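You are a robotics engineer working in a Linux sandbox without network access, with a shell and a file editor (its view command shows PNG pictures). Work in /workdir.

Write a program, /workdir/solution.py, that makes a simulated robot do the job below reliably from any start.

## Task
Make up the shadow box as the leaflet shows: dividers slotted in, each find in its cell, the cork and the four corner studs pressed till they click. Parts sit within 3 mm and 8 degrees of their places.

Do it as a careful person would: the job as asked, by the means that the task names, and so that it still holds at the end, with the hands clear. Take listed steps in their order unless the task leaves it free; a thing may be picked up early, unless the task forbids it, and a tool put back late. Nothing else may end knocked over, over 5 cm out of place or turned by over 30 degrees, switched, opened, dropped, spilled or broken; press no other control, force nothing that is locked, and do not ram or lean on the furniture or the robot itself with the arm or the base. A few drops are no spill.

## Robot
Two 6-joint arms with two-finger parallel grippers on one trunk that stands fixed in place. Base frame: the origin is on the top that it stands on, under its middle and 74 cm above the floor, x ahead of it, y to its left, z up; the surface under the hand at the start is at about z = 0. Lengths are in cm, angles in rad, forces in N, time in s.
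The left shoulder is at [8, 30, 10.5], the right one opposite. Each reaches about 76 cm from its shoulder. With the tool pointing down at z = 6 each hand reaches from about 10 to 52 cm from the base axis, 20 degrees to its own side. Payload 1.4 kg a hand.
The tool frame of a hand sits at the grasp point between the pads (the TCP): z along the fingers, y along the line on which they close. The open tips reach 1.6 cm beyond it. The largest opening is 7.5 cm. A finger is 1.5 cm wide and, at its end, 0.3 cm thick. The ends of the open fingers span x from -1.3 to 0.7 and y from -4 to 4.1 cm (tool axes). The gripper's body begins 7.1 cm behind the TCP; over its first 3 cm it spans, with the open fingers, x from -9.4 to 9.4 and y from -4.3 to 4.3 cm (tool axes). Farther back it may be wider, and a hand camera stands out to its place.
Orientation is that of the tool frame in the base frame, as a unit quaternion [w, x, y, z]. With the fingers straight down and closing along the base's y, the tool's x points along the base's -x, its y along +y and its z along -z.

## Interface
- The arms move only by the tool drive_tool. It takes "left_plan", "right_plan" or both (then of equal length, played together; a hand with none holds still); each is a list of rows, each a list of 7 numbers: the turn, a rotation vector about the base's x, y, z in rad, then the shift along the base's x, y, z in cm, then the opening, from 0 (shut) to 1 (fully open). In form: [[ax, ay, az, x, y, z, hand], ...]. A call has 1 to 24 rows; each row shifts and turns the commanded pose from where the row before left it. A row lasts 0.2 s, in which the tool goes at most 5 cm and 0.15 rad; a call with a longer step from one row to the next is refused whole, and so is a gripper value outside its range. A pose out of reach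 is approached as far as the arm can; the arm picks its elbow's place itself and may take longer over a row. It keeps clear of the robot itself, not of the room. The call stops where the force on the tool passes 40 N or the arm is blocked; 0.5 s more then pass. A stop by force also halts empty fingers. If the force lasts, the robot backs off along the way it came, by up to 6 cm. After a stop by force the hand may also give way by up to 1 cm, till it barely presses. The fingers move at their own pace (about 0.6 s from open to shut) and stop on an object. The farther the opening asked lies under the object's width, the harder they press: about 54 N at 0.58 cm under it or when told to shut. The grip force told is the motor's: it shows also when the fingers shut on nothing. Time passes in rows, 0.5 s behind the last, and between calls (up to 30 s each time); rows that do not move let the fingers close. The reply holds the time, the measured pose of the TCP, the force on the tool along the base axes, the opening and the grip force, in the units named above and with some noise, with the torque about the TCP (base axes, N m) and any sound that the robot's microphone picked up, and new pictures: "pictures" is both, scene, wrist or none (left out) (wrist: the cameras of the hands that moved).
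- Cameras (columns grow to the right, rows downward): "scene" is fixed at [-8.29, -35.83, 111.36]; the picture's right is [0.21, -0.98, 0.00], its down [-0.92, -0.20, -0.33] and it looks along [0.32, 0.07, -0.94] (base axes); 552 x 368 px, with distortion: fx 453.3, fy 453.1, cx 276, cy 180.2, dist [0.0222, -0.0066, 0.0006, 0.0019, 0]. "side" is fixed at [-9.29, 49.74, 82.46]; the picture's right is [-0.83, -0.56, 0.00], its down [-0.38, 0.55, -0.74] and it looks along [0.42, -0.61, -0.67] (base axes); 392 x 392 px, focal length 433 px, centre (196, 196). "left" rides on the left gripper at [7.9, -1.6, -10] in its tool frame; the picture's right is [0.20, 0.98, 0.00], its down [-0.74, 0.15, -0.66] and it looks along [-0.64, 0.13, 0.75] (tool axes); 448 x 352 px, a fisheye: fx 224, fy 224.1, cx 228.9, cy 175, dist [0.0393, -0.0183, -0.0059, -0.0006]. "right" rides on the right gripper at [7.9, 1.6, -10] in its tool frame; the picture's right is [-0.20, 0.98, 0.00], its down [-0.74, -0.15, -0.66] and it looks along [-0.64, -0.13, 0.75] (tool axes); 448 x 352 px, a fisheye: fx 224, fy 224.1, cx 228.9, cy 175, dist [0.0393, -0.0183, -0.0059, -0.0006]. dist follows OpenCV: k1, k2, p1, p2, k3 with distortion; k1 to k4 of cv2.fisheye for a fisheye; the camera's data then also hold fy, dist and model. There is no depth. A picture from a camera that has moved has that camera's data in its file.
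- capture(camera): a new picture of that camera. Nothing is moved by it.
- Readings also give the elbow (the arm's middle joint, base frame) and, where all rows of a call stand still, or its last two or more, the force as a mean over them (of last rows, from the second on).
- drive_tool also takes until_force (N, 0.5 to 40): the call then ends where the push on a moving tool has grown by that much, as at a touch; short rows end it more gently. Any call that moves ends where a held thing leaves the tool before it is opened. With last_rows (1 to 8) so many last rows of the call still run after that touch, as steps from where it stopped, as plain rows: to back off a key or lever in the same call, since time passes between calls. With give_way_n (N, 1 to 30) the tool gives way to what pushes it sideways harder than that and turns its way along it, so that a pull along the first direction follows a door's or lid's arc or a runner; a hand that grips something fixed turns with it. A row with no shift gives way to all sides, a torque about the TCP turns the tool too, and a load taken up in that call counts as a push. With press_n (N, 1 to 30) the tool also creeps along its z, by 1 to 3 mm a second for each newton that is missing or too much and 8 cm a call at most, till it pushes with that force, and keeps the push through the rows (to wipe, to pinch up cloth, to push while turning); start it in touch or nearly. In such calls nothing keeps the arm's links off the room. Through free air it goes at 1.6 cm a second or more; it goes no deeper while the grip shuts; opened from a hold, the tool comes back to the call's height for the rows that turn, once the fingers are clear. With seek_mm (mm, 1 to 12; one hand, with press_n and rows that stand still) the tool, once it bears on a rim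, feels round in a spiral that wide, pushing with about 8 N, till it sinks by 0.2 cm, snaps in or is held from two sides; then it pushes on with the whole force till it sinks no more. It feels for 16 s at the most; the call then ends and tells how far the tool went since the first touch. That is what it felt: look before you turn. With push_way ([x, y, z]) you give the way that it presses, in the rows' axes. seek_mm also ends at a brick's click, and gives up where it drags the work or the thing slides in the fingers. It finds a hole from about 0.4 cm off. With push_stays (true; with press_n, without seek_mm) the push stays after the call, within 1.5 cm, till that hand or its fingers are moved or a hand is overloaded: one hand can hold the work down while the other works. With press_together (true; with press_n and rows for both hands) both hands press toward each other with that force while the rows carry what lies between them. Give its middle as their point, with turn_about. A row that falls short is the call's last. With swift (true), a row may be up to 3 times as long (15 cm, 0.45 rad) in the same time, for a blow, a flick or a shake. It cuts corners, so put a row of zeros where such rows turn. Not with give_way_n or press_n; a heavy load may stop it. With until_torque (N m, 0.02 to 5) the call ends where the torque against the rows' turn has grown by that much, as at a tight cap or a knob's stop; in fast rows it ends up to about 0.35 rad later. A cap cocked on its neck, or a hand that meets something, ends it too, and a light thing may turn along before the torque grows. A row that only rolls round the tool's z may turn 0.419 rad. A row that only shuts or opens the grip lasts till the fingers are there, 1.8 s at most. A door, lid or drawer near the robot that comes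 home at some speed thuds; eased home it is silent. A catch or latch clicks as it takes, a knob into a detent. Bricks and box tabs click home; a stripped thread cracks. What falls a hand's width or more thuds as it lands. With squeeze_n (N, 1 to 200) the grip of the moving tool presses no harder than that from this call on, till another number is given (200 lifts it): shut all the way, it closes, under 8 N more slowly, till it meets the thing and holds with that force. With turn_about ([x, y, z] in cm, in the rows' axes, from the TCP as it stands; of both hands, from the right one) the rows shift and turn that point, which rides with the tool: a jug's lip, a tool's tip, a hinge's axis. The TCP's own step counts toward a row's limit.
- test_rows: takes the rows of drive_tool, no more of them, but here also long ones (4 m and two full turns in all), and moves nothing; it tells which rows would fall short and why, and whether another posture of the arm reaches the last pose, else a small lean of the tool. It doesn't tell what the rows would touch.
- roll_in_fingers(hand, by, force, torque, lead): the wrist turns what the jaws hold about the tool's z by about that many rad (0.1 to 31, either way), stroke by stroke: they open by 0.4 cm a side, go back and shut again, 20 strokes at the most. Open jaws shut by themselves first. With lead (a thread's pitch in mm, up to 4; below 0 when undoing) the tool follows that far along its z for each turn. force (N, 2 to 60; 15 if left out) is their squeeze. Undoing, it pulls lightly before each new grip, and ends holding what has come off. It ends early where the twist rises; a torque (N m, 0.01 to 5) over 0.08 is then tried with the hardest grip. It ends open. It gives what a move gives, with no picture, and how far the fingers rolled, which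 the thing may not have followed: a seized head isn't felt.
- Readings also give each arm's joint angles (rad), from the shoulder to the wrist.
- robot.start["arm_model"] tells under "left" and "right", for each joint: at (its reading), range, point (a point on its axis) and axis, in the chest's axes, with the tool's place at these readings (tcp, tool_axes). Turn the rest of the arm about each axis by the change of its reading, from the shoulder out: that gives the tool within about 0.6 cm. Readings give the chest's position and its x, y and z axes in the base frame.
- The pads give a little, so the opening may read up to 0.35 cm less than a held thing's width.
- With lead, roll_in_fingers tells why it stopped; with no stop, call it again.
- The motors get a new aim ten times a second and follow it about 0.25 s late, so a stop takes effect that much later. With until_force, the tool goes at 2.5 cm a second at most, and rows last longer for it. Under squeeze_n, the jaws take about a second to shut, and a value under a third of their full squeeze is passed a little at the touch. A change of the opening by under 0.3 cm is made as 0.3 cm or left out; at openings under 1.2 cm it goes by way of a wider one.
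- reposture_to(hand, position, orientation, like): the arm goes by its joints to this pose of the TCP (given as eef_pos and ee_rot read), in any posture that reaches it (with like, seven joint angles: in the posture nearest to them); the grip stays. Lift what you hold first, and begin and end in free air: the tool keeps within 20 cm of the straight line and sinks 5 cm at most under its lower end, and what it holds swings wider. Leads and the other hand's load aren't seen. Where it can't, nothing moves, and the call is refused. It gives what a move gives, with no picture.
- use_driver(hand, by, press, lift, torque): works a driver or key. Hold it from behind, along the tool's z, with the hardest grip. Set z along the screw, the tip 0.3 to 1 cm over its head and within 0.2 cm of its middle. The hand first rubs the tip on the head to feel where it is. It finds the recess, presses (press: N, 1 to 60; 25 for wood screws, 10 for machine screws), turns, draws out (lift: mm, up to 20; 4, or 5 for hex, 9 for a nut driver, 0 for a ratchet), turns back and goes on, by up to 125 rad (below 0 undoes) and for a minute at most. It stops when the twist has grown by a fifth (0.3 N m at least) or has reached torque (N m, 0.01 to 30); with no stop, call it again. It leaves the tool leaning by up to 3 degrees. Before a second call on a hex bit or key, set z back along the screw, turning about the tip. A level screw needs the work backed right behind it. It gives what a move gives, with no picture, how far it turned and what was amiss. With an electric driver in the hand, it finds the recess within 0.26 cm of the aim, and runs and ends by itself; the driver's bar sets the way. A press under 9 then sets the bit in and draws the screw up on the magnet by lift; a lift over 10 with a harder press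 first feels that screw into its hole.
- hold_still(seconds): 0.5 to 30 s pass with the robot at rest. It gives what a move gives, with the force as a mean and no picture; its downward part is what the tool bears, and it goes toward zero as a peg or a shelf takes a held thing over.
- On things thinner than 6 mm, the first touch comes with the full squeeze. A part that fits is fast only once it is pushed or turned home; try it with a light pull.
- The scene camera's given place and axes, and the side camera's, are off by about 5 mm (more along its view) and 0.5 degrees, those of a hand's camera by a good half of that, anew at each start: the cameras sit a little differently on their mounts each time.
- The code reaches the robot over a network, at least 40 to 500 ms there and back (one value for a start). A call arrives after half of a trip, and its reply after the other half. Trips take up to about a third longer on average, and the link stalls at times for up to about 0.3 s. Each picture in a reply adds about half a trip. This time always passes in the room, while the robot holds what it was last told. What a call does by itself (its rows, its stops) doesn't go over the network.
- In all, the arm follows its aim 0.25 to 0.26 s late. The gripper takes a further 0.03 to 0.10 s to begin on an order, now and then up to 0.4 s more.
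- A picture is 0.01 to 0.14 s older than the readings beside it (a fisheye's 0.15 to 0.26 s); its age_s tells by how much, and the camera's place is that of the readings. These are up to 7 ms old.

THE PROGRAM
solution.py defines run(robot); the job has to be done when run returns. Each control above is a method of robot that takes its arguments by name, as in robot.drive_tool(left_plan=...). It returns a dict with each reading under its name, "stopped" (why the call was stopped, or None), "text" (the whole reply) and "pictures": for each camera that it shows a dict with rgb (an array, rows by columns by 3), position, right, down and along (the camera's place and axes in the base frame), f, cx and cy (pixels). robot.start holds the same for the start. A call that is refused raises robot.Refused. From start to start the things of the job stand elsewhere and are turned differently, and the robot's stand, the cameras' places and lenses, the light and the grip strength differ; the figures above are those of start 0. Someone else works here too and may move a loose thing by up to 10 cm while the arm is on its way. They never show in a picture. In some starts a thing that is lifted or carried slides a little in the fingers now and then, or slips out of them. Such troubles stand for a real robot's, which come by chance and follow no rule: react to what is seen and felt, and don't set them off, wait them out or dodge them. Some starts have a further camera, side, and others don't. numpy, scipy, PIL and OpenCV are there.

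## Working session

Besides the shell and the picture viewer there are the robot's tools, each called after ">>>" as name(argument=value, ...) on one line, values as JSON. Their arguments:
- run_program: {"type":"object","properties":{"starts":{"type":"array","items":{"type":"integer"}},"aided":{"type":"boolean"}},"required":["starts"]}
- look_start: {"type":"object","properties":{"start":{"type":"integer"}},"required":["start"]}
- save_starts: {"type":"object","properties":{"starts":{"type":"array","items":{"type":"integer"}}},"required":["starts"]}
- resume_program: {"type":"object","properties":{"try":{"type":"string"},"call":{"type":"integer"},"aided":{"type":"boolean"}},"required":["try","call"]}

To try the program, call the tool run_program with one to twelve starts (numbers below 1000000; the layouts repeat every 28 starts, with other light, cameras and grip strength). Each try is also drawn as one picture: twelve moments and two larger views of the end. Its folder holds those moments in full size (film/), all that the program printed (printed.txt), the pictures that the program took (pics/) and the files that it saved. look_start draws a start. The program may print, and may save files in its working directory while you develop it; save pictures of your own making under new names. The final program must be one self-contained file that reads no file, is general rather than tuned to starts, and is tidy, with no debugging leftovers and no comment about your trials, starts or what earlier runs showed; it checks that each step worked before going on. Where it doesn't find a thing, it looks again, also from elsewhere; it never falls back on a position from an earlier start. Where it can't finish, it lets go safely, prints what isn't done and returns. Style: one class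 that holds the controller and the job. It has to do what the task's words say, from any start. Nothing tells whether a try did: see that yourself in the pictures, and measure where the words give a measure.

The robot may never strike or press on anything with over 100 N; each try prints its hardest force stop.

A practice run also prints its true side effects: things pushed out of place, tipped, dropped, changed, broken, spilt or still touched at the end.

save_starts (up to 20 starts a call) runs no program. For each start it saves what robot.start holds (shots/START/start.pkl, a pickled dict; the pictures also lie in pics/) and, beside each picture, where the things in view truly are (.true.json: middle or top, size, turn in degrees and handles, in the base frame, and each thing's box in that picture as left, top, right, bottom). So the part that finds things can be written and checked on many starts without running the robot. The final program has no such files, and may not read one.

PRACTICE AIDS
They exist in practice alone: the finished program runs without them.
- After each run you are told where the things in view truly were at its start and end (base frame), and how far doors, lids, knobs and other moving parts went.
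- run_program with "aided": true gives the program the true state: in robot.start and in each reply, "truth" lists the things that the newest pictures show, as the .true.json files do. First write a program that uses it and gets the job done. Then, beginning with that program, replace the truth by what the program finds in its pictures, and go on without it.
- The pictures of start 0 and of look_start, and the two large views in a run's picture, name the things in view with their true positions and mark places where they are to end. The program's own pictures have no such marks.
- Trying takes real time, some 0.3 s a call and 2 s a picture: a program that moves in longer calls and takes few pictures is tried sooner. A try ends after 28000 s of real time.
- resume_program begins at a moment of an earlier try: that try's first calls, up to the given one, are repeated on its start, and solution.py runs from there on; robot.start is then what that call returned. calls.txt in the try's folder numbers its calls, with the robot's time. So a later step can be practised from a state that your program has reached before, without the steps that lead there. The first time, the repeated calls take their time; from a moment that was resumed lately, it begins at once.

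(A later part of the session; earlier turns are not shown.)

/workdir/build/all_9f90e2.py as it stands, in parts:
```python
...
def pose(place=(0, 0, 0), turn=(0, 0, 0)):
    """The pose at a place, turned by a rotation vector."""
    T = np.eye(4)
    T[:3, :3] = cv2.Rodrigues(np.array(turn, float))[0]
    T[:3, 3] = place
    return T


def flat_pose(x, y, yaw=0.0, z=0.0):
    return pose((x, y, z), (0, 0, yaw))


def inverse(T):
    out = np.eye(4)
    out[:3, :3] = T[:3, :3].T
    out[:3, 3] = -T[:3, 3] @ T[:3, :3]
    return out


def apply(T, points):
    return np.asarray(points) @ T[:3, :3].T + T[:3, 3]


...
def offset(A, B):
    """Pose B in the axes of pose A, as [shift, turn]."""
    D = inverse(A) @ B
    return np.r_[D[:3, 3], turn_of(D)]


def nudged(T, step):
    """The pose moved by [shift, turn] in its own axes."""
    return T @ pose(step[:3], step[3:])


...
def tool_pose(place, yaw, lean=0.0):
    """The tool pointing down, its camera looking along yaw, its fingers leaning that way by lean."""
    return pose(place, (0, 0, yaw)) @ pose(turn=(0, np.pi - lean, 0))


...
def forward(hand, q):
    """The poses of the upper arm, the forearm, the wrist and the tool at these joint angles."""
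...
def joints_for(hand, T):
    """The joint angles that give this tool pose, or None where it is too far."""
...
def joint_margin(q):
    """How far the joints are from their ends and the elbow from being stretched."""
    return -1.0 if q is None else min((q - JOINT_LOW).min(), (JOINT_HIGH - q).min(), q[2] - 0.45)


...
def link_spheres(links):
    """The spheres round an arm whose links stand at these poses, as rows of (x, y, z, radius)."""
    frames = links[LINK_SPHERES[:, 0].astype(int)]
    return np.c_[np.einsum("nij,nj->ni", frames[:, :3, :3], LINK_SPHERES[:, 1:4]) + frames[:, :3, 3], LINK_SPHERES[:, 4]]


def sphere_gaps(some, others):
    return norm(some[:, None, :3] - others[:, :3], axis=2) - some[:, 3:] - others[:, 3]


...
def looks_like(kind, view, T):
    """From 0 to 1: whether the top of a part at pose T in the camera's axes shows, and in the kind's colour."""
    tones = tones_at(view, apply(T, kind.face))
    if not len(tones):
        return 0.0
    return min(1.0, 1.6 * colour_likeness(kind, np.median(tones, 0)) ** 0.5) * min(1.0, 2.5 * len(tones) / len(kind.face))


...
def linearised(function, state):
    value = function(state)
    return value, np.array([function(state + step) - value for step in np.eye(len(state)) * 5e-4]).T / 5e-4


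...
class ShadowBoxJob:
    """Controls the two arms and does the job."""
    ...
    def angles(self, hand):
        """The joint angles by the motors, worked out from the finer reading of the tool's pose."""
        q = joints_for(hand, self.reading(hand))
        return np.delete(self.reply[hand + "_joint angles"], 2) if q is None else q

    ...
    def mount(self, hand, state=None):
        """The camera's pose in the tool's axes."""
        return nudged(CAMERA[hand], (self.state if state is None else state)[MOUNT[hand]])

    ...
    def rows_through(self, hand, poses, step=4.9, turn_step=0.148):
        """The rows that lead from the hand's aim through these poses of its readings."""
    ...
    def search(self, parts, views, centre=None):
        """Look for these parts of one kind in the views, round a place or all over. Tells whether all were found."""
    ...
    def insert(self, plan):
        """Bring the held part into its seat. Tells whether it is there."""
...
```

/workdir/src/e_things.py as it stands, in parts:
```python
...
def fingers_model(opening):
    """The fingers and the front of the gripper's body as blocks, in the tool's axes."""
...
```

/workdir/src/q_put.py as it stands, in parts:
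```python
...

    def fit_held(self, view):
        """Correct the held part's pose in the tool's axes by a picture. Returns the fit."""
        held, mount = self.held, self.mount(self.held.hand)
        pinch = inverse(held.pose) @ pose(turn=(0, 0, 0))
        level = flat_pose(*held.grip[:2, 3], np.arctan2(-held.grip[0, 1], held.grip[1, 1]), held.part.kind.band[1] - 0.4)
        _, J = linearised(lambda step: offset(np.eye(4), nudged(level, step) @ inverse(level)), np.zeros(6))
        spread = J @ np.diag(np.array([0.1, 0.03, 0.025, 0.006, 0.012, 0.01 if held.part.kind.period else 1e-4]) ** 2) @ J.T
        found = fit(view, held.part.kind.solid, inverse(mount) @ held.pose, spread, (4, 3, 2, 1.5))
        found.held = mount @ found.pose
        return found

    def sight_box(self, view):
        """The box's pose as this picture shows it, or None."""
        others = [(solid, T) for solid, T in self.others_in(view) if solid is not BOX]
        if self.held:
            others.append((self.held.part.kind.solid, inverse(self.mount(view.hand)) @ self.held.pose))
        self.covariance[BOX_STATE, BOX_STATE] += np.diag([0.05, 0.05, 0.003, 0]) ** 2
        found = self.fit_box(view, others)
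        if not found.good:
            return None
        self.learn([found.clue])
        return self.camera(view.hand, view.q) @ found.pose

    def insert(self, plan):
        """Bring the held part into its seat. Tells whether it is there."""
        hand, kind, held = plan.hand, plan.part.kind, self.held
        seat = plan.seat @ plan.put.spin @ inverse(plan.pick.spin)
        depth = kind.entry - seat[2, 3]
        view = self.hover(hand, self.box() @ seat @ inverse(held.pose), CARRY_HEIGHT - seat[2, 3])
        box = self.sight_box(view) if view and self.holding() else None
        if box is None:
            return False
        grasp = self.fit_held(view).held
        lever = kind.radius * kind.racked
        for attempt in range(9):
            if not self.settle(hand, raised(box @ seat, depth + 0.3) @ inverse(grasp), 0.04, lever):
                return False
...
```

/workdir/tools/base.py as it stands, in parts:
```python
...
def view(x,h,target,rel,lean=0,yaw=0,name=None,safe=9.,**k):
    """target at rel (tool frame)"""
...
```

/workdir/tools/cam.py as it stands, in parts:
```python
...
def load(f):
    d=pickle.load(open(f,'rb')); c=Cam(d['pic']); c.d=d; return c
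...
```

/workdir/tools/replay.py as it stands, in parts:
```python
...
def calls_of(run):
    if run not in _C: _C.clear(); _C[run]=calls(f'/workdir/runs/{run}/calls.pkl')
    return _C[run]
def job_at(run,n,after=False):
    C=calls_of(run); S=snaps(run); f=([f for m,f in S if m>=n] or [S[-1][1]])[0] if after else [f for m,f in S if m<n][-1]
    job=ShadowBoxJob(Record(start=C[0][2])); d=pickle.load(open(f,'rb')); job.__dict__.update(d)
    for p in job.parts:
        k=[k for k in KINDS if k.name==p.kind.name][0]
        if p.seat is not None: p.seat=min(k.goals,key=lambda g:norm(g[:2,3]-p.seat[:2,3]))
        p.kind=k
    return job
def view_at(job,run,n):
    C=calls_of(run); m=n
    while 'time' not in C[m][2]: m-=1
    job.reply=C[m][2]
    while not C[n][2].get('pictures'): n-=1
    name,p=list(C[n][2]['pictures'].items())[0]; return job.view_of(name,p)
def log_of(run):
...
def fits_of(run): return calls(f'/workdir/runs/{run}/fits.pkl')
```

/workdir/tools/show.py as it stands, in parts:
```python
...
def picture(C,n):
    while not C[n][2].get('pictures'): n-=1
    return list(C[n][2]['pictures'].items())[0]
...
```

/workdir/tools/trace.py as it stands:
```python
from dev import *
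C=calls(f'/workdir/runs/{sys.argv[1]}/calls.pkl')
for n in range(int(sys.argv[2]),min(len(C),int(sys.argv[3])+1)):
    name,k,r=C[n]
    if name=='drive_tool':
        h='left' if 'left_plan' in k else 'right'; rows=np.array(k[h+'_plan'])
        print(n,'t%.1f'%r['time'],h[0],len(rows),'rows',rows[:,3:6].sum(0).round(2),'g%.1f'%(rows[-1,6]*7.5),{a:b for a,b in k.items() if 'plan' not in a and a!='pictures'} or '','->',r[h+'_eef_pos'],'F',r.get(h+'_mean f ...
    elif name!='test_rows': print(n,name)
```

View /workdir/start0/pics/000_scene.png

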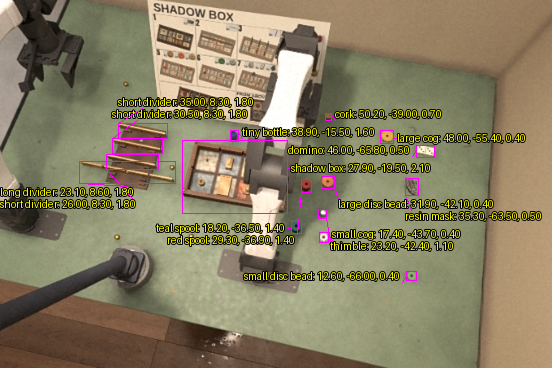

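```bash
cd /workdir/tools; cat > moves.py <<'E'
# moves.py RUN... : true jumps of things between pictures
from replay import *
for run in sys.argv[1:]:
    C=calls_of(run); L=log_of(run); last={}
    for n,(name,k,r) in enumerate(C):
        for x in r.get('truth') or []:
            if 'divider' in x['name'] and 'short' in x['name']: continue
            c=np.array(x['centre']); o=last.get(x['name'])
            cur=[l for l in L if l[0]<n]; kind=cur[-1][2].name if cur and cur[-1][2] else 'survey'
            mine=kind.split()[-1] in x['name'] and (kind.split()[0] in x['name'])
            if o and norm(c-o[1])>0.8 and not mine and c[2]<3 and not (o[3]): print(run,x['name'],'calls',o[0],n,'t%.0f'%r.get('time',0),o[1],c,'yaw',o[2],x['yaw'],'during',kind)
            last[x['name']]=(n,c,x['yaw'],mine)
    print(run,len(C),sorted(last))
E
python3 moves.py 014_start0 014_start2 015_start1 015_start3 015_start5 015_start6 015_start7 2>&1 | cut -c1-200; python3 - <<'E'
import sys; sys.path.insert(0,'/workdir/tools')
from replay import *
C=calls_of('015_start5'); print(C[578][2]['truth'][:3]); print(C[578][2]['text'])
E
```

```text
014_start0 199 ['cork', 'domino', 'large cog', 'large disc bead', 'long divider', 'red spool', 'resin mask', 'shadow box', 'small cog', 'small disc bead', 'teal spool', 'thimble', 'tiny bottle']
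014_start2 244 ['cork', 'domino', 'large cog', 'large disc bead', 'long divider', 'red spool', 'resin mask', 'shadow box', 'small cog', 'small disc bead', 'teal spool', 'thimble', 'tiny bottle']
015_start1 shadow box calls 28 29 t54 [27.8 -9.9  2.1] [24.8 -9.2  2.1] yaw -92.0 -92.0 during survey
015_start1 60 ['cork', 'domino', 'large cog', 'large disc bead', 'long divider', 'red spool', 'resin mask', 'shadow box', 'small cog', 'small disc bead', 'teal spool', 'thimble', 'tiny bottle']
015_start3 shadow box calls 266 267 t496 [27.6 15.   2.1] [29.1 14.2  2.1] yaw -90.0 -88.0 during large bead
015_start3 red spool calls 266 267 t496 [30.7 24.   2. ] [32.1 23.3  2. ] yaw -106.0 -104.0 during large bead
015_start3 teal spool calls 266 267 t496 [24.4  6.   2. ] [26.3  5.   2. ] yaw -16.0 -13.0 during large bead
015_start3 tiny bottle calls 266 267 t496 [30.7 12.   2.2] [32.9 11.4  2.4] yaw 8.0 26.0 during large bead
015_start3 long divider calls 266 267 t496 [27.6 15.   1.9] [29.1 14.1  1.9] yaw 90.0 92.0 during large bead
015_start3 282 ['cork', 'domino', 'large cog', 'large disc bead', 'long divider', 'red spool', 'resin mask', 'shadow box', 'small cog', 'small disc bead', 'teal spool', 'thimble', 'tiny bottle']
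015_start5 627 ['cork', 'domino', 'large cog', 'large disc bead', 'long divider', 'red spool', 'resin mask', 'shadow box', 'small cog', 'small disc bead', 'teal spool', 'thimble', 'tiny bottle']
015_start6 112 ['cork', 'domino', 'large cog', 'large disc bead', 'long divider', 'red spool', 'resin mask', 'shadow box', 'small cog', 'small disc bead', 'teal spool', 'thimble', 'tiny bottle']
015_start7 shadow box calls 128 129 t283 [ 28.  -20.    2.1] [ 28.8 -20.2   2.1] yaw -90.0 -91.0 during short divider
015_start7 long divider calls 128 129 t283 [ 28.  -20.    1.9] [ 28.8 -20.2   1.9] yaw -90.0 -91.0 during short divider
015_start7 130 ['cork', 'domino', 'large cog', 'large disc bead', 'long divider', 'red spool', 'resin mask', 'shadow box', 'small cog', 'small disc bead', 'teal spool', 'thimble', 'tiny bottle']
[{'name': 'shadow box', 'centre': [27.2, 6.8, 2.1], 'size': [25.8, 14.4, 4.1], 'yaw': -178.0, 'tilt': 0, 'foot_top_z': [0.0, 4.1]}, {'name': 'red spool', 'centre': [36.3, 4.0, 2.0], 'size': [2.4, 2.3, 2.8], 'yaw': 42.0, 'tilt': 0, 'foot_top_z': [0.6, 3.4]}, {'name': 'teal spool', 'centre': [18.1, 9.6, 2.0], 'size': [2.4, 2.3, 2.8], 'yaw': 165.0, 'tilt': 0, 'foot_top_z': [0.6, 3.4]}]
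time: 1011.8
left_eef_pos: [15.52, 1.45, 7.54]
left_ee_rot: [0.029, 0.449, 0.892, -0.039]
left_force: [-0.3, 0.1, 1.0]
left_mean force: [-0.64, 1.31, -0.97]
left_wrist_torque: [0.03, 0.01, 0.01]
left_opening: 1.19
left_finger_force: 55.1
left_joint angles: [1.199, 0.197, 0.0, 1.796, 1.052, 1.552, 0.267]
left_elbow: [8.59, 23.31, 36.41]
right_eef_pos: [39.25, -40.46, 50.4]
right_ee_rot: [0.723, 0.1, 0.676, -0.105]
right_force: [-0.2, 0.1, -0.2]
right_mean force: [0.35, 0.05, 0.94]
right_wrist_torque: [-0.04, 0.05, 0.01]
right_opening: 3.89
right_finger_force: 0.0
right_joint angles: [-0.316, -0.354, 0.0, 1.374, 0.485, 1.55, 0.003]
right_elbow: [-0.79, -27.82, 35.31]
left joints allow a turn about the tool's z of: [2.443, -1.745]
chest position: [0.0, 0.01, 10.5]
chest axes: [[1.0, 0.0, 0.0], [0.0, 1.0, 0.0], [0.0, 0.0, 1.0]]
stops so far: 1, the hardest at 40 N
```

```bash
cd /workdir/tools; python3 - <<'E'
from replay import *
for run in ['015_start5','015_start1','015_start3','015_start6']:
    C=calls_of(run); seen=0; lastn=-9
    for n,(name,k,r) in enumerate(C):
        if name=='test_rows' and 'fall short' in r['text']:
            if n-lastn>1 and seen<3: print(run,n,len(list(k.values())[0]),r['text'][:700],[x for x in r if x!='text']); seen+=1
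            lastn=n
    ok=[r for name,k,r in C if name=='test_rows' and 'fall short' not in r['text']]
print(ok[0])
E
grep -n "PLAN" ../runs/015_start5/log.txt | cut -c1-130 | tail -14; python3 trace.py 015_start3 255 270 | cut -c1-170
```

```text
015_start5 435 16 right hand would fall short: row 15, 16 (row 15: the arm would meet the robot's body; short by 1.1 cm and 0.052 rad; no clear posture reaches the last pose from here; it does with the tool turned by [-0.017, 0.262, 0.017] rad about the base axes) ['stopped', 'right hand would fall short', 'truth', 'pictures']
{'stopped': None, 'text': 'every row is in reach', 'every row is in reach': '', 'truth': [{'name': 'shadow box', 'centre': [26.7, 13.8, 2.1], 'size': [25.8, 14.4, 4.1], 'yaw': -87.0, 'tilt': 0, 'foot_top_z': [0.0, 4.1]}, {'name': 'red spool', 'centre': [41.5, -5.6, 1.4], 'size': [2.4, 2.3, 2.8], 'yaw': 55.0, 'tilt': 0, 'foot_top_z': [0.0, 2.8]}, {'name': 'teal spool', 'centre': [38.5, 5.6, 1.4], 'size': [2.4, 2.3, 2.8], 'yaw': 151.0, 'tilt': 0, 'foot_top_z': [0.0, 2.8]}, {'name': 'tiny bottle', 'centre': [25.4, -19.7, 1.6], 'size': [2.0, 2.0, 3.1], 'yaw': 15.0, 'tilt': 0, 'foot_top_z': [0.0, 3.1]}, {'name': 'large cog', 'centre': [33.6, -17.0, 0.4], 'size': [3.4, 3.4, 0.8], 'yaw': 167.0, 'tilt': 0, 'foot_top_z': [0.0, 0.8]}, {'name': 'small cog', 'centre': [27.3, -25.1, 0.4], 'size': [2.3, 2.3, 0.8], 'yaw': -169.0, 'tilt': 0, 'foot_top_z': [0.0, 0.8]}, {'name': 'large disc bead', 'centre': [6.9, 5.6, 0.4], 'size': [3.0, 3.0, 0.8], 'yaw': 78.0, 'tilt': 0, 'foot_top_z': [0.0, 0.8]}, {'name': 'small disc bead', 'centre': [12.3, -20.3, 0.4], 'size': [2.1, 2.1, 0.8], 'yaw': 12.0, 'tilt': 0, 'foot_top_z': [0.0, 0.8]}, {'name': 'domino', 'centre': [23.8, -9.9, 0.5], 'size': [2.2, 4.4, 0.9], 'yaw': 157.0, 'tilt':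 0, 'foot_top_z': [0.0, 0.9]}, {'name': 'resin mask', 'centre': [35.0, -8.9, 0.5], 'size': [3.1, 4.6, 0.9], 'yaw': -34.0, 'tilt': 0, 'foot_top_z': [0.0, 0.9]}, {'name': 'thimble', 'centre': [15.8, 6.6, 1.1], 'size': [1.8, 1.7, 2.2], 'yaw': -57.0, 'tilt': 0, 'foot_top_z': [0.0, 2.2]}, {'name': 'long divider', 'centre': [21.5, 43.3, 1.8], 'size': [24.3, 0.4, 2.6], 'yaw': -90.0, 'tilt': 0, 'foot_top_z': [0.5, 3.1]}, {'name': 'short divider', 'centre': [26.0, 43.3, 1.8], 'size': [12.9, 0.4, 2.6], 'yaw': -90.0, 'tilt': 0, 'foot_top_z': [0.5, 3.1]}, {'name': 'short divider', 'centre': [30.5, 43.3, 1.8], 'size': [12.9, 0.4, 2.6], 'yaw': -90.0, 'tilt': 0, 'foot_top_z': [0.5, 3.1]}, {'name': 'short divider', 'centre': [35.0, 43.3, 1.8], 'size': [12.9, 0.4, 2.6], 'yaw': -90.0, 'tilt': 0, 'foot_top_z': [0.5, 3.1]}, {'name': 'cork', 'centre': [41.7, 21.8, 0.7], 'size': [1.6, 1.6, 1.4], 'yaw': 79.0, 'tilt': 0, 'foot_top_z': [0.0, 1.4]}], 'pictures': {}}
209:#268 t500 PLAN cork right lean 0 cost 0.9 from [34 -13] to [25 3]  open 3.6 3.6
243:#307 t566 PLAN large bead right lean 20 cost 1.6 from [39 -20] to [37 9]  open 5.0 4.3
278:#352 t643 PLAN large cog right lean 10 cost 2.0 from [27 -35] to [19 3]  open 5.35 4.15
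303:#374 t684 PLAN small bead left lean 0 cost 1.2 from [19 -5] to [37 9]  open 4.1 4.1
328:#405 t741 PLAN small cog right lean 0 cost 1.0 from [30 -8] to [19 3]  open 4.25 4.25
354:#434 t793 PLAN thimble right lean 0 cost 2.8 from [15 -32] to [25 9]  open 3.75 3.75
356:#440 t793 PLAN thimble right lean 0 cost 2.8 from [15 -32] to [25 9]  open 3.75 3.75
358:#445 t793 PLAN thimble right lean 10 cost 3.0 from [15 -32] to [25 9]  open 3.75 3.75
360:#451 t793 PLAN thimble right lean 10 cost 3.0 from [15 -32] to [25 9]  open 3.75 3.75
362:#456 t793 PLAN thimble right lean 30 cost 5.6 from [15 -32] to [25 9]  open 3.75 3.75
364:#462 t793 PLAN domino right lean 10 cost 1.3 from [37 -30] to [31 9]  open 4.2 4.2
408:#522 t905 PLAN mask right lean 20 cost 1.2 from [5 -9] to [19 -6] relay open 5.1 5.1
424:#537 t932 PLAN mask right lean 0 cost 2.1 from [19 -6] to [31 3]  open 5.1 3.9000000000000004
450:#564 t981 PLAN corner stud left lean 10 cost 1.6 from [34 16] to [15 -1]  open 3.25 3.25
255 t475.2 r 6 rows [ 0.01  0.02 -0.07] g0.0  -> [31.15, 11.23, 7.08] F [0.81, 1.34, 0.29] o 1.46  
256 t477.1 r 6 rows [-0.08 -0.08 -0.33] g0.0  -> [31.02, 11.04, 6.51] F [3.04, 4.4, 0.8] o 1.46  
257 t479.0 r 6 rows [0.04 0.08 0.17] g0.0  -> [31.02, 11.22, 6.99] F [-0.83, -0.3, -0.21] o 1.46  
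258 t480.9 r 6 rows [ 0.04 -0.05 -0.17] g0.0  -> [31.1, 11.17, 6.59] F [0.84, 1.04, 0.51] o 1.46  
259 capture
260 t482.9 r 4 rows [-0.   -0.01 -0.72] g0.0  -> [31.12, 11.2, 5.97] F [1.1, 1.1, 2.1] o 1.46  
261 t483.9 r 2 rows [-0.  -0.  -0.4] g0.0  -> [31.11, 11.25, 5.95] F [0.1, 0.9, 3.9] o 1.46  
262 t486.6 r 10 rows [0. 0. 0.] g0.0 {'press_n': 25, 'push_way': [0, 0, -1]} -> [30.78, 11.62, 5.57] F [1.65, -1.49, 12.99] o 1.46  snap
263 t487.5 r 1 rows [-0.32  0.44  0.06] g0.0  -> [30.81, 11.46, 5.5] F [0.3, -7.3, 15.9] o 1.46  
264 t488.6 r 1 rows [0. 0. 0.] g3.6  -> [31.25, 11.96, 4.19] F [0.25, -4.46, 12.32] o 3.63  
265 t490.0 r 4 rows [0.45 0.31 2.44] g3.6  -> [31.36, 11.96, 4.22] F [-0.7, -2.1, 4.5] o 3.63  
267 t495.8 r 21 rows [  7.74 -52.07  42.94] g3.6  -> [39.32, -40.11, 45.46] F [0.7, 0.4, 1.3] o 3.66  
269 t500.9 l 21 rows [ -7.82 -42.99 -43.19] g5.0  -> [31.27, -2.67, 8.07] F [-0.04, -0.47, 0.62] o 5.02  
270 t503.0 l 6 rows [ 0.02 -0.04 -5.16] g5.0  -> [31.09, -2.75, 2.66] F [-1.42, 1.59, -0.03] o 5.02  
```

```bash
cd /workdir/tools; python3 - <<'E'
from replay import *
import re
run='015_start5'; C=calls_of(run)
job=job_at(run,463); job.reply=C[434][2]
for hand,q in job.unreachable:
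    L=forward(hand,q); arm=link_spheres(L); sp=np.vstack([arm,np.c_[apply(L[3],FINGER_SPHERES[:,:3]),FINGER_SPHERES[:,3]]]); at=np.r_[HAND_SPHERES,[True]*6]
    other=np.vstack([FIXED_SPHERES, arm[LINK_SPHERES[:, 0] == 0]]); g=sphere_gaps(sp[at],other); i,j=np.unravel_index(g.argmin(),g.shape)
    print(q,L[3][:3,3],'xaxis',L[3][:3,0],'gap %.1f'%g.min(),np.vstack([LINK_SPHERES[:,1:],FINGER_SPHERES])[at][i],other[j])
for n in range(435,462):
    if C[n][0]=='test_rows': print(n,re.sub(r'right hand would fall short: ','',C[n][2]['text'])[:150])
E
cd ..; python3 - <<'E'
import glob,json,numpy as np
o=[]
for n in range(28):
    for f in glob.glob(f'/workdir/shots/{n}/pics/*true.json'):
        d=json.load(open(f)); d=d if isinstance(d,list) else d.get('things',d)
        for x in d:
            c=np.array(x['centre'][:2]); r=min(np.hypot(*(c-(6,30))),np.hypot(*(c-(6,-30))))
            if r<13 or np.hypot(*c)<12: o.append((round(r,1),round(np.hypot(*c),1),n,x['name'],tuple(c)))
print(sorted(set(o)))
E
```

```text
[ 0.091 -0.613  2.66   1.042  1.523 -0.734] [ 15.502 -31.294   1.906] xaxis [-0.676 -0.733 -0.071] gap 0.8 [-1.   2.6 -8.2  2.4] [  6.  -30.   11.    4.8]
[-0.562 -0.614  2.66   1.042  1.523  0.708] [ 15.769 -31.838   2.178] xaxis [-0.297  0.955 -0.009] gap 0.8 [-1.  -2.6 -8.2  2.4] [  6.  -30.   11.    4.8]
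[ 0.342 -0.478  2.642  1.057  1.639 -0.737] [ 15.279 -31.034   1.769] xaxis [-0.467 -0.878  0.105] gap 1.0 [-1.   2.6 -8.2  2.4] [  6.  -30.   11.    4.8]
[-0.814 -0.479  2.642  1.057  1.407  0.711] [ 15.76  -32.252   2.222] xaxis [-0.046  0.985  0.166] gap 1.0 [-1.  -2.6 -8.2  2.4] [  6.  -30.   11.    4.8]
[ 0.537 -0.07   2.549  1.075  1.781 -0.488] [ 14.889 -31.09    1.479] xaxis [-0.427 -0.788  0.444] gap 0.4 [  9.2   1.7 -11.8   1.8] [  7.538 -29.083  13.493   4.5  ]
435 row 15, 16 (row 15: the arm would meet the robot's body; short by 1.1 cm and 0.052 rad; no clear posture reaches the last pose from here; it does with
436 row 16, 17 (row 16: the arm would meet the robot's body; short by 1.1 cm and 0.052 rad; no clear posture reaches the last pose from here; it does with
437 row 17, 18, 19 (row 17: the arm would meet the robot's body; short by 0.6 cm and 0.035 rad; no clear posture reaches the last pose from here; it does 
438 row 18, 19 (row 18: the arm would meet the robot's body; short by 1.1 cm and 0.0 rad; no clear posture reaches the last pose from here; it does with t
439 row 23, 24 (row 23: the arm would meet the robot's body; short by 1.0 cm and 0.0 rad; no clear posture reaches the last pose from here; it does with t
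440 row 23, 24 (row 23: the arm would meet the robot's body; short by 1.0 cm and 0.0 rad; no clear posture reaches the last pose from here; it does with t
441 row 22, 23, 24 (row 22: the arm would meet the robot's body; short by 0.3 cm and 0.052 rad; no clear posture reaches the last pose from here; it does 
442 row 22, 23, 24 (row 22: the arm would meet the robot's body; short by 0.4 cm and 0.052 rad; no clear posture reaches the last pose from here; it does 
443 row 23, 24 (row 23: the arm would meet the robot's body; short by 0.9 cm and 0.0 rad; no clear posture reaches the last pose from here; it does with t
444 row 24 (row 24: the arm would meet the robot's body; short by 5.2 cm and 0.0 rad; no clear posture reaches the last pose from here; it does with the t
445 row 24 (row 24: the arm would meet the robot's body; short by 5.2 cm and 0.0 rad; no clear posture reaches the last pose from here; it does with the t
446 row 13, 14 (row 13: the arm would meet the robot's body; short by 1.3 cm and 0.052 rad; no clear posture reaches the last pose from here; it does with
447 row 14, 15 (row 14: the arm would meet the robot's body; short by 1.2 cm and 0.052 rad; no clear posture reaches the last pose from here; it does with
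448 row 15, 16, 17 (row 15: the arm would meet the robot's body; short by 0.4 cm and 0.017 rad; no clear posture reaches the last pose from here; it does 
449 row 16, 17 (row 16: the arm would meet the robot's body; short by 1.2 cm and 0.0 rad; no clear posture reaches the last pose from here; it does with t
450 row 21, 22 (row 21: the arm would meet the robot's body; short by 1.1 cm and 0.0 rad; no clear posture reaches the last pose from here; it does with t
451 row 22, 23 (row 22: the arm would meet the robot's body; short by 1.1 cm and 0.017 rad; no clear posture reaches the last pose from here; it does with
452 row 23, 24 (row 23: the arm would meet the robot's body; short by 0.6 cm and 0.122 rad; no clear posture reaches the last pose from here; it does with
453 row 23, 24 (row 23: the arm would meet the robot's body; short by 0.6 cm and 0.122 rad; no clear posture reaches the last pose from here; it does with
454 row 23, 24 (row 23: the arm would meet the robot's body; short by 0.8 cm and 0.017 rad; no clear posture reaches the last pose from here; it does with
455 row 24 (row 24: the arm would meet the robot's body; short by 5.0 cm and 0.017 rad; no clear posture reaches the last pose from here; it does with the
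456 row 24 (row 24: the arm would meet the robot's body; short by 5.0 cm and 0.017 rad; no clear posture reaches the last pose from here; it does with the
457 row 12, 13 (row 12: the arm would meet the robot's body; short by 0.7 cm and 0.017 rad; no clear posture reaches the last pose from here; it does with
458 row 14, 15 (row 14: the arm would meet the robot's body; short by 0.6 cm and 0.017 rad; no clear posture reaches the last pose from here; it does with
459 row 17, 18 (row 17: the arm would meet the robot's body; short by 1.0 cm and 0.052 rad; no clear posture reaches the last pose from here; it does with
460 row 16, 17 (row 16: the arm would meet the robot's body; short by 0.7 cm and 0.017 rad; no clear posture reaches the last pose from here; it does with
461 row 22, 23 (row 22: the arm would meet the robot's body; short by 0.5 cm and 0.017 rad; no clear posture reaches the last pose from here; it does with
[(np.float64(9.1), np.float64(36.8), 4, 'small cog', (np.float64(0.0), np.float64(-36.8))), (np.float64(9.5), np.float64(35.0), 5, 'thimble', (np.float64(15.4), np.float64(-31.4))), (np.float64(9.8), np.float64(27.5), 17, 'thimble', (np.float64(13.7), np.float64(-23.9))), (np.float64(10.1), np.float64(26.2), 8, 'tiny bottle', (np.float64(13.0), np.float64(-22.7))), (np.float64(10.3), np.float64(32.1), 10, 'resin mask', (np.float64(16.1), np.float64(-27.8))), (np.float64(10.5), np.float64(24.3), 4, 'resin mask', (np.float64(11.8), np.float64(-21.2))), (np.float64(10.5), np.float64(34.2), 1, 'cork', (np.float64(16.5), np.float64(-29.9))), (np.float64(10.7), np.float64(28.6), 13, 'red spool', (np.float64(15.1), np.float64(-24.3))), (np.float64(10.9), np.float64(24.9), 18, 'large cog', (np.float64(12.7), np.float64(-21.4))), (np.float64(10.9), np.float64(32.9), 11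, 'cork', (np.float64(16.8), np.float64(-28.3))), (np.float64(11.6), np.float64(23.7), 6, 'small disc bead', (np.float64(12.3), np.float64(-20.3))), (np.float64(11.6), np.float64(29.6), 21, 'red spool', (np.float64(16.3), np.float64(24.7))), (np.float64(12.2), np.float64(39.2), 24, 'small cog', (np.float64(17.0), np.float64(-35.3))), (np.float64(12.2), np.float64(42.5), 14, 'teal spool', (np.float64(11.0), np.float64(-41.1))), (np.float64(12.5), np.float64(28.6), 4, 'long divider', (np.float64(16.5), np.float64(23.3))), (np.float64(12.6), np.float64(40.4), 11, 'thimble', (np.float64(16.5), np.float64(-36.9))), (np.float64(12.8), np.float64(23.0), 2, 'resin mask', (np.float64(12.8), np.float64(-19.1))), (np.float64(12.8), np.float64(42.3), 12, 'thimble', (np.float64(14.2), np.float64(-39.8))), (np.float64(13.0), np.float64(17.7), 20, 'large cog', (np.float64(4.6), np.float64(-17.1))), (np.float64(20.5), np.float64(11.2), 5, 'resin mask', (np.float64(5.9), np.float64(-9.5))), (np.float64(21.7), np.float64(9.7), 2, 'domino', (np.float64(5.0), np.float64(-8.3))), (np.float64(22.8), np.float64(9.2), 3, 'domino', (np.float64(5.7), np.float64(-7.2))), (np.float64(22.9), np.float64(8.9), 11, 'domino', (np.float64(5.4), np.float64(-7.1))), (np.float64(24.4), np.float64(8.9), 6, 'large disc bead', (np.float64(6.9), np.float64(5.6))), (np.float64(24.4), np.float64(9.5), 24, 'red spool', (np.float64(7.6), np.float64(-5.7))), (np.float64(25.0), np.float64(10.5), 14, 'domino', (np.float64(9.1), np.float64(-5.2))), (np.float64(25.6), np.float64(9.8), 3, 'small cog', (np.float64(8.7), np.float64(4.5))), (np.float64(25.9), np.float64(9.2), 15, 'teal spool', (np.float64(8.2), np.float64(4.2))), (np.float64(27.8), np.float64(8.9), 22, 'small cog', (np.float64(8.6), np.float64(-2.3))), (np.float64(28.2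), np.float64(10.5), 16, 'domino', (np.float64(10.3), np.float64(-2.1))), (np.float64(28.7), np.float64(11.6), 19, 'teal spool', (np.float64(11.5), np.float64(-1.8))), (np.float64(29.5), np.float64(10.4), 27, 'long divider', (np.float64(10.4), np.float64(0.8))), (np.float64(29.7), np.float64(9.6), 26, 'thimble', (np.float64(9.6), np.float64(0.5)))]
```

```bash
cd /workdir; cp solution.py tools/sol_full.py; cat > solution.py <<'E'
import sys; sys.path.insert(0,'/workdir/tools')
from devjob import *
def gaps(hand,q):
    L=forward(hand,q); arm=link_spheres(L); sp=np.vstack([arm,np.c_[apply(L[3],FINGER_SPHERES[:,:3]),FINGER_SPHERES[:,3]]]); at=np.r_[HAND_SPHERES,[True]*6]
    return sphere_gaps(sp[at],np.vstack([FIXED_SPHERES, arm[LINK_SPHERES[:, 0] == 0]]))
def run(robot):
    job=ShadowBoxJob(robot); rng=np.random.default_rng(int(abs(robot.start['left_force'][0])*1000+abs(robot.start['right_eef_pos'][2])*100)); out=[]; hand='right'
    while len(out)<330:
        c=[(6,-30),(6,-30),(0,0)][rng.integers(3)]; r=rng.uniform(8.5,15); a=rng.uniform(-2.2,1.8)
        T=tool_pose((c[0]+r*np.cos(a),c[1]+r*np.sin(a),rng.choice([1.8,7.5])),rng.uniform(-np.pi,np.pi),rng.choice(LEANS[:7]))
        q=joints_for(hand,T)
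        if joint_margin(q)<0.04: continue
        g=gaps(hand,q).min()
        if not -1<g<3.5: continue
        via=q.copy(); via[1:5]=(0.1,1.6,1.2,np.pi/2); 
        path=[job.angles(hand)+(via-job.angles(hand))*s for s in (.33,.66,1)]+[via+(q-via)*s for s in (.5,.8,1)]
        rows=job.rows_through(hand,[forward(hand,x)[3] for x in path],np.inf,np.inf)
        try: t=robot.test_rows(right_plan=rows)['text']
        except robot.Refused as e: t='REFUSED '+str(e)
        out.append((q,t))
    pickle.dump(out,open('probe.pkl','wb'))
E
```

```text
(no output)
```

>>> run_program(starts=[0,2], aided=true)

```text
start 0: the program ran to its end; ended at 38 s after 330 calls; force stops 0; side effects: none; picture: runs/016_start0/film.png
truly, at the start (base frame, cm): shadow box middle [27.9, -19.5, 2.1], turned -88.0 degrees; red spool middle [29.3, -36.9, 1.4], turned -178.0 degrees; teal spool middle [18.2, -36.5, 1.4], turned -89.0 degrees; tiny bottle middle [38.9, -15.5, 1.6], turned -158.0 degrees; large cog middle [48.0, -55.4, 0.4], turned -138.0 degrees; small cog middle [17.4, -43.7, 0.4], turned -81.0 degrees; large disc bead middle [31.9, -42.1, 0.4], turned 51.0 degrees; small disc bead middle [12.6, -66.0, 0.4], turned -165.0 degrees; domino middle [46.0, -65.8, 0.5], turned 180.0 degrees; resin mask middle [35.3, -63.5, 0.5], turned 118.0 degrees; thimble middle [23.2, -42.4, 1.1], turned -77.0 degrees; long divider middle [23.1, 8.6, 1.8], turned -89.0 degrees; short divider middle [26.0, 8.3, 1.8], turned -90.0 degrees; short divider middle [30.5, 8.3, 1.8], turned -90.0 degrees; short divider middle [35.0, 8.3, 1.8], turned -90.0 degrees; cork middle [50.2, -39.0, 0.7], turned 82.0 degrees
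truly, at the end (base frame, cm): shadow box middle [27.9, -19.5, 2.1], turned -88.0 degrees; red spool middle [29.3, -36.9, 1.4], turned -178.0 degrees; teal spool middle [18.2, -36.5, 1.4], turned -89.0 degrees; tiny bottle middle [38.9, -15.5, 1.6], turned -158.0 degrees; large cog middle [48.0, -55.4, 0.4], turned -138.0 degrees; small cog middle [17.4, -43.7, 0.4], turned -81.0 degrees; large disc bead middle [31.9, -42.1, 0.4], turned 51.0 degrees; small disc bead middle [12.6, -66.0, 0.4], turned -165.0 degrees; domino middle [46.0, -65.8, 0.5], turned 180.0 degrees; resin mask middle [35.3, -63.5, 0.5], turned 118.0 degrees; thimble middle [23.2, -42.4, 1.1], turned -77.0 degrees; long divider middle [23.1, 8.6, 1.8], turned -89.0 degrees; short divider middle [26.0, 8.3, 1.8], turned -90.0 degrees; short divider middle [30.5, 8.3, 1.8], turned -90.0 degrees; short divider middle [35.0, 8.3, 1.8], turned -90.0 degrees; cork middle [50.2, -39.0, 0.7], turned 82.0 degrees

start 2: the program ran to its end; ended at 41 s after 330 calls; force stops 0; side effects: none; picture: runs/016_start2/film.png
truly, at the start (base frame, cm): shadow box middle [28.7, 10.5, 2.1], turned -92.0 degrees; red spool middle [26.5, -32.5, 1.4], turned -137.0 degrees; teal spool middle [50.0, -23.4, 1.4], turned -62.0 degrees; tiny bottle middle [39.7, 2.9, 1.6], turned 103.0 degrees; large cog middle [37.4, -7.5, 0.4], turned 106.0 degrees; small cog middle [40.4, 16.3, 0.4], turned -178.0 degrees; large disc bead middle [31.4, -26.9, 0.4], turned -2.0 degrees; small disc bead middle [30.2, -12.0, 0.4], turned 65.0 degrees; domino middle [5.0, -8.3, 0.5], turned 33.0 degrees; resin mask middle [12.8, -19.1, 0.5], turned -108.0 degrees; thimble middle [15.3, -1.9, 1.1],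 turned -98.0 degrees; long divider middle [21.5, 38.3, 1.8], turned -90.0 degrees; short divider middle [26.0, 38.3, 1.8], turned -90.0 degrees; short divider middle [30.5, 38.3, 1.8], turned -90.0 degrees; short divider middle [35.0, 38.3, 1.8], turned -90.0 degrees; cork middle [36.4, -23.9, 0.7], turned -25.0 degrees
truly, at the end (base frame, cm): shadow box middle [28.7, 10.5, 2.1], turned -92.0 degrees; red spool middle [26.5, -32.5, 1.4], turned -137.0 degrees; teal spool middle [50.0, -23.4, 1.4], turned -62.0 degrees; tiny bottle middle [39.7, 2.9, 1.6], turned 103.0 degrees; large cog middle [37.4, -7.5, 0.4], turned 106.0 degrees; small cog middle [40.4, 16.3, 0.4], turned -178.0 degrees; large disc bead middle [31.4, -26.9, 0.4], turned -2.0 degrees; small disc bead middle [30.2, -12.0, 0.4], turned 65.0 degrees; domino middle [5.0, -8.3, 0.5], turned 33.0 degrees; resin mask middle [12.8, -19.1, 0.5], turned -108.0 degrees; thimble middle [15.3, -1.9, 1.1], turned -98.0 degrees; long divider middle [21.5, 38.3, 1.8], turned -90.0 degrees; short divider middle [26.0, 38.3, 1.8], turned -90.0 degrees; short divider middle [30.5, 38.3, 1.8], turned -90.0 degrees; short divider middle [35.0, 38.3, 1.8], turned -90.0 degrees; cork middle [36.4, -23.9, 0.7], turned -25.0 degrees
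```

```bash
cd /workdir/tools; python3 - <<'E'
from replay import *
import re
D=pickle.load(open('../runs/016_start0/probe.pkl','rb'))+pickle.load(open('../runs/016_start2/probe.pkl','rb'))
names=[tuple(x) for x in np.vstack([LINK_SPHERES,np.c_[np.full(6,4),FINGER_SPHERES]])]
rows=[]
for q,t in D:
    if t.startswith('REF'): continue
    L=forward('right',q); arm=link_spheres(L); sp=np.vstack([arm,np.c_[apply(L[3],FINGER_SPHERES[:,:3]),FINGER_SPHERES[:,3]]]); at=np.r_[HAND_SPHERES,[True]*6]
    g=sphere_gaps(sp[at],np.vstack([FIXED_SPHERES, arm[LINK_SPHERES[:, 0] == 0]]))
    m=re.search(r'short: row ([\d, ]+)',t); bad=bool(m) and '6' in m.group(1)
    i,j=np.unravel_index(g.argmin(),g.shape); grp='foot' if j<6 else 'mast' if j<len(FIXED_SPHERES) else 'upper'
    rows.append((grp,g.min(),bad,int(np.flatnonzero(at)[i]),j,t,q,g))
print(len(rows))
for grp in('foot','upper','mast'):
    R=[r for r in rows if r[0]==grp]
    print(grp,[(lo,sum(r[2] for r in R if lo<=r[1]<lo+.5),sum(1 for r in R if lo<=r[1]<lo+.5)) for lo in np.arange(-1,3.5,.5).tolist()])
for i in sorted(set(r[3] for r in rows)):
    for grp in('foot','upper','mast'):
        R=[r for r in rows if r[3]==i and r[0]==grp]
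        if R: print([float(x) for x in names[i]],grp,len(R),'max bad %.1f'%max([r[1] for r in R if r[2]] or [-9]),'min ok %.1f'%min([r[1] for r in R if not r[2]] or [9]))
from collections import Counter
print(Counter(re.search(r'\(row \d+: ([^;]*)',r[5]).group(1) for r in rows if r[2]))
E
```

```text
660
foot [(-1.0, 24, 24), (-0.5, 25, 25), (0.0, 21, 22), (0.5, 28, 29), (1.0, 27, 27), (1.5, 18, 19), (2.0, 14, 14), (2.5, 2, 3), (3.0, 7, 9)]
upper [(-1.0, 21, 41), (-0.5, 20, 33), (0.0, 21, 37), (0.5, 17, 39), (1.0, 23, 38), (1.5, 27, 42), (2.0, 26, 46), (2.5, 11, 31), (3.0, 6, 21)]
mast [(-1.0, 12, 12), (-0.5, 9, 11), (0.0, 16, 21), (0.5, 20, 23), (1.0, 11, 19), (1.5, 7, 24), (2.0, 8, 19), (2.5, 13, 21), (3.0, 5, 10)]
[2.0, 0.0, 0.0, 0.0, 4.2] mast 5 max bad 1.9 min ok 9.0
[2.0, -6.0, 0.0, 7.7, 3.3] foot 5 max bad 3.2 min ok 9.0
[2.0, -6.0, 0.0, 7.7, 3.3] mast 26 max bad 3.5 min ok 9.0
[3.0, 9.2, -1.7, -11.8, 1.8] foot 8 max bad 2.3 min ok 0.0
[3.0, 9.2, -1.7, -11.8, 1.8] upper 112 max bad 2.9 min ok -1.0
[3.0, 9.2, -1.7, -11.8, 1.8] mast 16 max bad 2.9 min ok -0.4
[3.0, 9.2, 1.7, -11.8, 1.8] foot 7 max bad 1.3 min ok 1.8
[3.0, 9.2, 1.7, -11.8, 1.8] upper 89 max bad 3.1 min ok -0.9
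[3.0, 9.2, 1.7, -11.8, 1.8] mast 17 max bad 2.5 min ok -0.2
[3.0, -7.4, -2.6, -8.2, 2.4] foot 16 max bad 2.2 min ok 9.0
[3.0, -7.4, -2.6, -8.2, 2.4] upper 9 max bad 2.3 min ok 2.9
[3.0, -7.4, -2.6, -8.2, 2.4] mast 7 max bad 2.1 min ok 2.3
[3.0, -7.4, 2.6, -8.2, 2.4] foot 13 max bad 2.3 min ok 9.0
[3.0, -7.4, 2.6, -8.2, 2.4] upper 8 max bad 2.7 min ok 3.2
[3.0, -7.4, 2.6, -8.2, 2.4] mast 20 max bad 2.7 min ok 0.9
[3.0, -1.0, -2.6, -8.2, 2.4] foot 35 max bad 3.4 min ok 9.0
[3.0, -1.0, -2.6, -8.2, 2.4] upper 54 max bad 3.1 min ok 2.3
[3.0, -1.0, -2.6, -8.2, 2.4] mast 1 max bad 1.2 min ok 9.0
[3.0, -1.0, 2.6, -8.2, 2.4] foot 46 max bad 3.3 min ok 3.3
[3.0, -1.0, 2.6, -8.2, 2.4] upper 44 max bad 3.5 min ok 2.4
[3.0, -1.0, 2.6, -8.2, 2.4] mast 2 max bad 3.5 min ok 9.0
[4.0, 0.0, -1.7, 0.3, 1.2] mast 8 max bad 3.0 min ok 1.4
[4.0, -0.8, -1.7, -3.2, 2.5] foot 15 max bad 2.7 min ok 9.0
[4.0, -0.8, -1.7, -3.2, 2.5] upper 1 max bad 2.2 min ok 9.0
[4.0, -0.8, -1.7, -3.2, 2.5] mast 6 max bad 3.5 min ok 1.7
[4.0, -4.0, -1.7, -5.2, 2.8] foot 11 max bad 1.4 min ok 9.0
[4.0, -4.0, -1.7, -5.2, 2.8] upper 3 max bad 2.0 min ok 9.0
[4.0, -4.0, -1.7, -5.2, 2.8] mast 4 max bad 1.1 min ok 0.3
[4.0, 0.0, 1.7, 0.3, 1.2] mast 7 max bad 1.8 min ok 0.9
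[4.0, -0.8, 1.7, -3.2, 2.5] foot 7 max bad 2.3 min ok 9.0
[4.0, -0.8, 1.7, -3.2, 2.5] upper 2 max bad 1.1 min ok 9.0
[4.0, -0.8, 1.7, -3.2, 2.5] mast 21 max bad 3.3 min ok 1.5
[4.0, -4.0, 1.7, -5.2, 2.8] foot 9 max bad 3.2 min ok 9.0
[4.0, -4.0, 1.7, -5.2, 2.8] upper 6 max bad 2.3 min ok 2.6
[4.0, -4.0, 1.7, -5.2, 2.8] mast 20 max bad 2.5 min ok 0.5
Counter({"the arm would meet the robot's body": 439})
```

```bash
cd /workdir/tools; cat > guard.py <<'E'
from replay import *
import re
from scipy.optimize import minimize
D=pickle.load(open('../runs/016_start0/probe.pkl','rb'))+pickle.load(open('../runs/016_start2/probe.pkl','rb'))
names=[tuple(float(v) for v in x) for x in np.vstack([LINK_SPHERES,np.c_[np.full(6,4),FINGER_SPHERES]])]
at=np.r_[HAND_SPHERES,[True]*6]; hn=[n for n,a in zip(names,at) if a]; key=[(n[0],n[1],abs(n[2]),n[3]) for n in hn]; uk=sorted(set(key)); ai=np.array([uk.index(k) for k in key])
nf=len(FIXED_SPHERES); bi=np.array([0,1,2]*2+[3,4]+[5]*(nf-8)+[6,7,7,7,7])
G=[];Y=[];Q=[]
for q,t in D:
    m=re.search(r'short: row ([\d, ]+)',t); bad=bool(m) and '6' in m.group(1)
    if m and int(m.group(1)[0])<4: continue
    L=forward('right',q); arm=link_spheres(L); sp=np.vstack([arm,np.c_[apply(L[3],FINGER_SPHERES[:,:3]),FINGER_SPHERES[:,3]]])
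    G.append(sphere_gaps(sp[at],np.vstack([FIXED_SPHERES, arm[LINK_SPHERES[:, 0] == 0]]))); Y.append(bad); Q.append(q)
G=np.array(G);Y=np.array(Y); print(len(Y),Y.mean())
def gap(p,s=0.3):
    g=G-p[:len(uk)][ai][None,:,None]-p[len(uk):][bi]; return g.min((1,2)) if s==0 else -s*np.log(np.exp(-np.minimum(g,20)/s).sum((1,2)))
def loss(p): return np.logaddexp(0,np.where(Y,1,-1)*gap(p)*1.5).sum()+0.3*p@p
r=minimize(loss,np.full(len(uk)+8,1.0),method='L-BFGS-B'); p=r.x; g=gap(p,0)
for k,v in zip(uk+['foot0','foot1','foot2','mast0','mast1','pole','up0','up'],p): print(k,round(v,1))
print('err',np.mean((g<0)!=Y),[(lo,int(Y[(g>=lo)&(g<lo+.5)].sum()),int(((g>=lo)&(g<lo+.5)).sum())) for lo in np.arange(-2,3,.5).tolist()])
E
python3 guard.py
```

```text
542 0.5922509225092251
(2.0, -6.0, 0.0, 7.7) 1.3
(2.0, 0.0, 0.0, 0.0) 0.0
(2.0, 0.0, 0.0, 7.4) 0.0
(3.0, -7.4, 2.6, -8.2) 1.8
(3.0, -4.4, 0.0, -12.0) 0.0
(3.0, -1.0, 2.6, -8.2) 1.4
(3.0, 3.5, 0.0, -11.5) -0.0
(3.0, 9.2, 1.7, -11.8) -1.5
(4.0, -4.0, 1.7, -5.2) 0.6
(4.0, -0.8, 1.7, -3.2) 0.3
(4.0, 0.0, 1.7, 0.3) -0.8
foot0 0.0
foot1 0.0
foot2 2.5
mast0 1.2
mast1 -0.7
pole 0.3
up0 0.9
up -1.1
err 0.13653136531365315 [(-2.0, 31, 33), (-1.5, 39, 41), (-1.0, 33, 43), (-0.5, 22, 45), (0.0, 19, 42), (0.5, 8, 26), (1.0, 4, 30), (1.5, 3, 31), (2.0, 1, 26), (2.5, 1, 28)]
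```

```bash
cd /workdir && python3 - <<'E'
import re
p='src/q_put.py'; s=open(p).read()
a=s.index('    def fit_held'); b=s.index('    def sight_box')
s=s[:a]+'''    def fit_held(self, view):
        """Correct the held part's pose in the tool's axes by a picture. Tells whether the part shows in the fingers."""
        held, kind = self.held, self.held.part.kind
        eye = inverse(self.mount(held.hand))
        bare = Record(image=view.image, lens=view.lens, clear=np.full_like(view.clear, 255))
        fingers = [(fingers_model(kind.width - 0.1), eye)]
        tool = inverse(held.pose)
        pinch = flat_pose(*apply(tool, (0, 0, 1))[:2], np.arctan2(-tool[0, 1], tool[1, 1]), kind.band[1] - 0.4)

        def moved(step):
            return nudged(pinch, step) @ inverse(pinch)

        def best_fit(spread, steps):
            _, J = linearised(lambda step: offset(np.eye(4), moved(step)), np.zeros(6))
            spread = J @ np.diag(np.array(spread) ** 2) @ J.T
            fits = [fit(bare, kind.solid, eye @ held.pose, spread, (2.5, 2, 1.5, 1.5), eye @ held.pose @ moved(step), fingers)
                    for step in steps]
            for found in fits:
                found.shift = norm((inverse(pinch) @ inverse(eye @ held.pose) @ found.pose @ pinch)[:3, 3])
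                found.merit = found.share * looks_like(kind, bare, found.pose) - 0.1 * found.shift
            return max(fits, key=lambda each: each.merit)

        yaw = 0.01 if kind.racked or kind.period > 1 else 0.06 if kind.period else 1e-4
        found = best_fit([0.2, 0.03, 0.01, 0.006, 0.012, yaw], [(x, 0, 0, 0, 0, 0) for x in (0, -0.12, 0.12, -0.25, 0.25)])
        if found.shift > 0.22 or found.merit < 0.6:
            steps = [(x, 0, z, 0, pitch / max(1, kind.radius), 0)
                     for x in (-0.3, 0, 0.3) for z in (0.15, -0.1, -0.35, -0.6) for pitch in (-0.3, 0, 0.3)]
            slid = best_fit([0.2, 0.03, 0.4, 0.01, 0.15, yaw], steps)
            if slid.merit > found.merit + (0.1 if found.shift < 0.22 else -0.05):
                found, held.doubt = slid, 0.3
        if found.merit > GLIMPSED:
            held.pose = inverse(eye) @ found.pose
        held.last = found
        return found.merit > GLIMPSED

'''+s[b:]
open(p,'w').write(s)
E
cd tools; cat > heldtest.py <<'E'
from replay import *
import itertools
for run in sys.argv[1:]:
    C=calls_of(run); L=log_of(run); F=[x for x in fits_of(run) if x[1]=='held']; ims=[]; prev=None
    for n,name,hand,gr,items in F:
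        kind=[l for l in L if l[0]<=n and l[2]][-1][2]; plan_n=[l[0] for l in L if l[0]<=n and l[1].startswith('PLAN')][-1]
        if plan_n==prev and cnt>=2: continue
        cnt=1 if plan_n!=prev else cnt+1; prev=plan_n
        job=job_at(run,n); v=view_at(job,run,n)
        line=[l[1] for l in L if l[0]==n and l[1].startswith('held')][0]; o=np.array([float(x) for x in re.findall(r'-?\d+\.?\d*',line.split('[',1)[1])]); o[3:]/=1e3
        old=job.mount(hand)@items[0][1]; start=old@inverse(pose(o[:3],o[3:]))
        job.held=Record(part=Record(kind=kind),hand=hand,pose=start,doubt=0.05); t=time.time(); ok=job.fit_held(v); r=job.held.last
        d=job.held.pose[:3,3]-start[:3,3]
        print(run[-1],n,kind.name,'old',line[11:20],(old[:3,3]-start[:3,3]).round(2),'new %.2f n %d merit %.2f'%(r.share,r.count,r.merit),d.round(2),(offset(start,job.held.pose)[3:]*1e3).round(),'SLID' if job.held.doubt>.1 else '','%.1fs'%(time.time()-t) if time.time()-t>.5 else '')
E
python3 heldtest.py 015_start5 015_start6 015_start7 2>&1 | cut -c1-170
```

```text
Traceback (most recent call last):
  File "/workdir/tools/heldtest.py", line 12, in <module>
    job.held=Record(part=Record(kind=kind),hand=hand,pose=start,doubt=0.05); t=time.time(); ok=job.fit_held(v); r=job.held.last
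                                                                                               ~~~~~~~~~~~~^^^
  File "/workdir/build/all_7dc475.py", line 1548, in fit_held
    found = best_fit([0.2, 0.03, 0.01, 0.006, 0.012, yaw], [(x, 0, 0, 0, 0, 0) for x in (0, -0.12, 0.12, -0.25, 0.25)])
  File "/workdir/build/all_7dc475.py", line 1544, in best_fit
    found.merit = found.share * looks_like(kind, bare, found.pose) - 0.1 * found.shift
                                ~~~~~~~~~~^^^^^^^^^^^^^^^^^^^^^^^^
  File "/workdir/build/all_7dc475.py", line 769, in looks_like
    tones = tones_at(view, apply(T, kind.face))
  File "/workdir/build/all_7dc475.py", line 764, in tones_at
    return sample(view.tones, pixels)[0, sample(view.clear, pixels)[0] > 200]
                  ^^^^^^^^^^
AttributeError: 'types.SimpleNamespace' object has no attribute 'tones'
```

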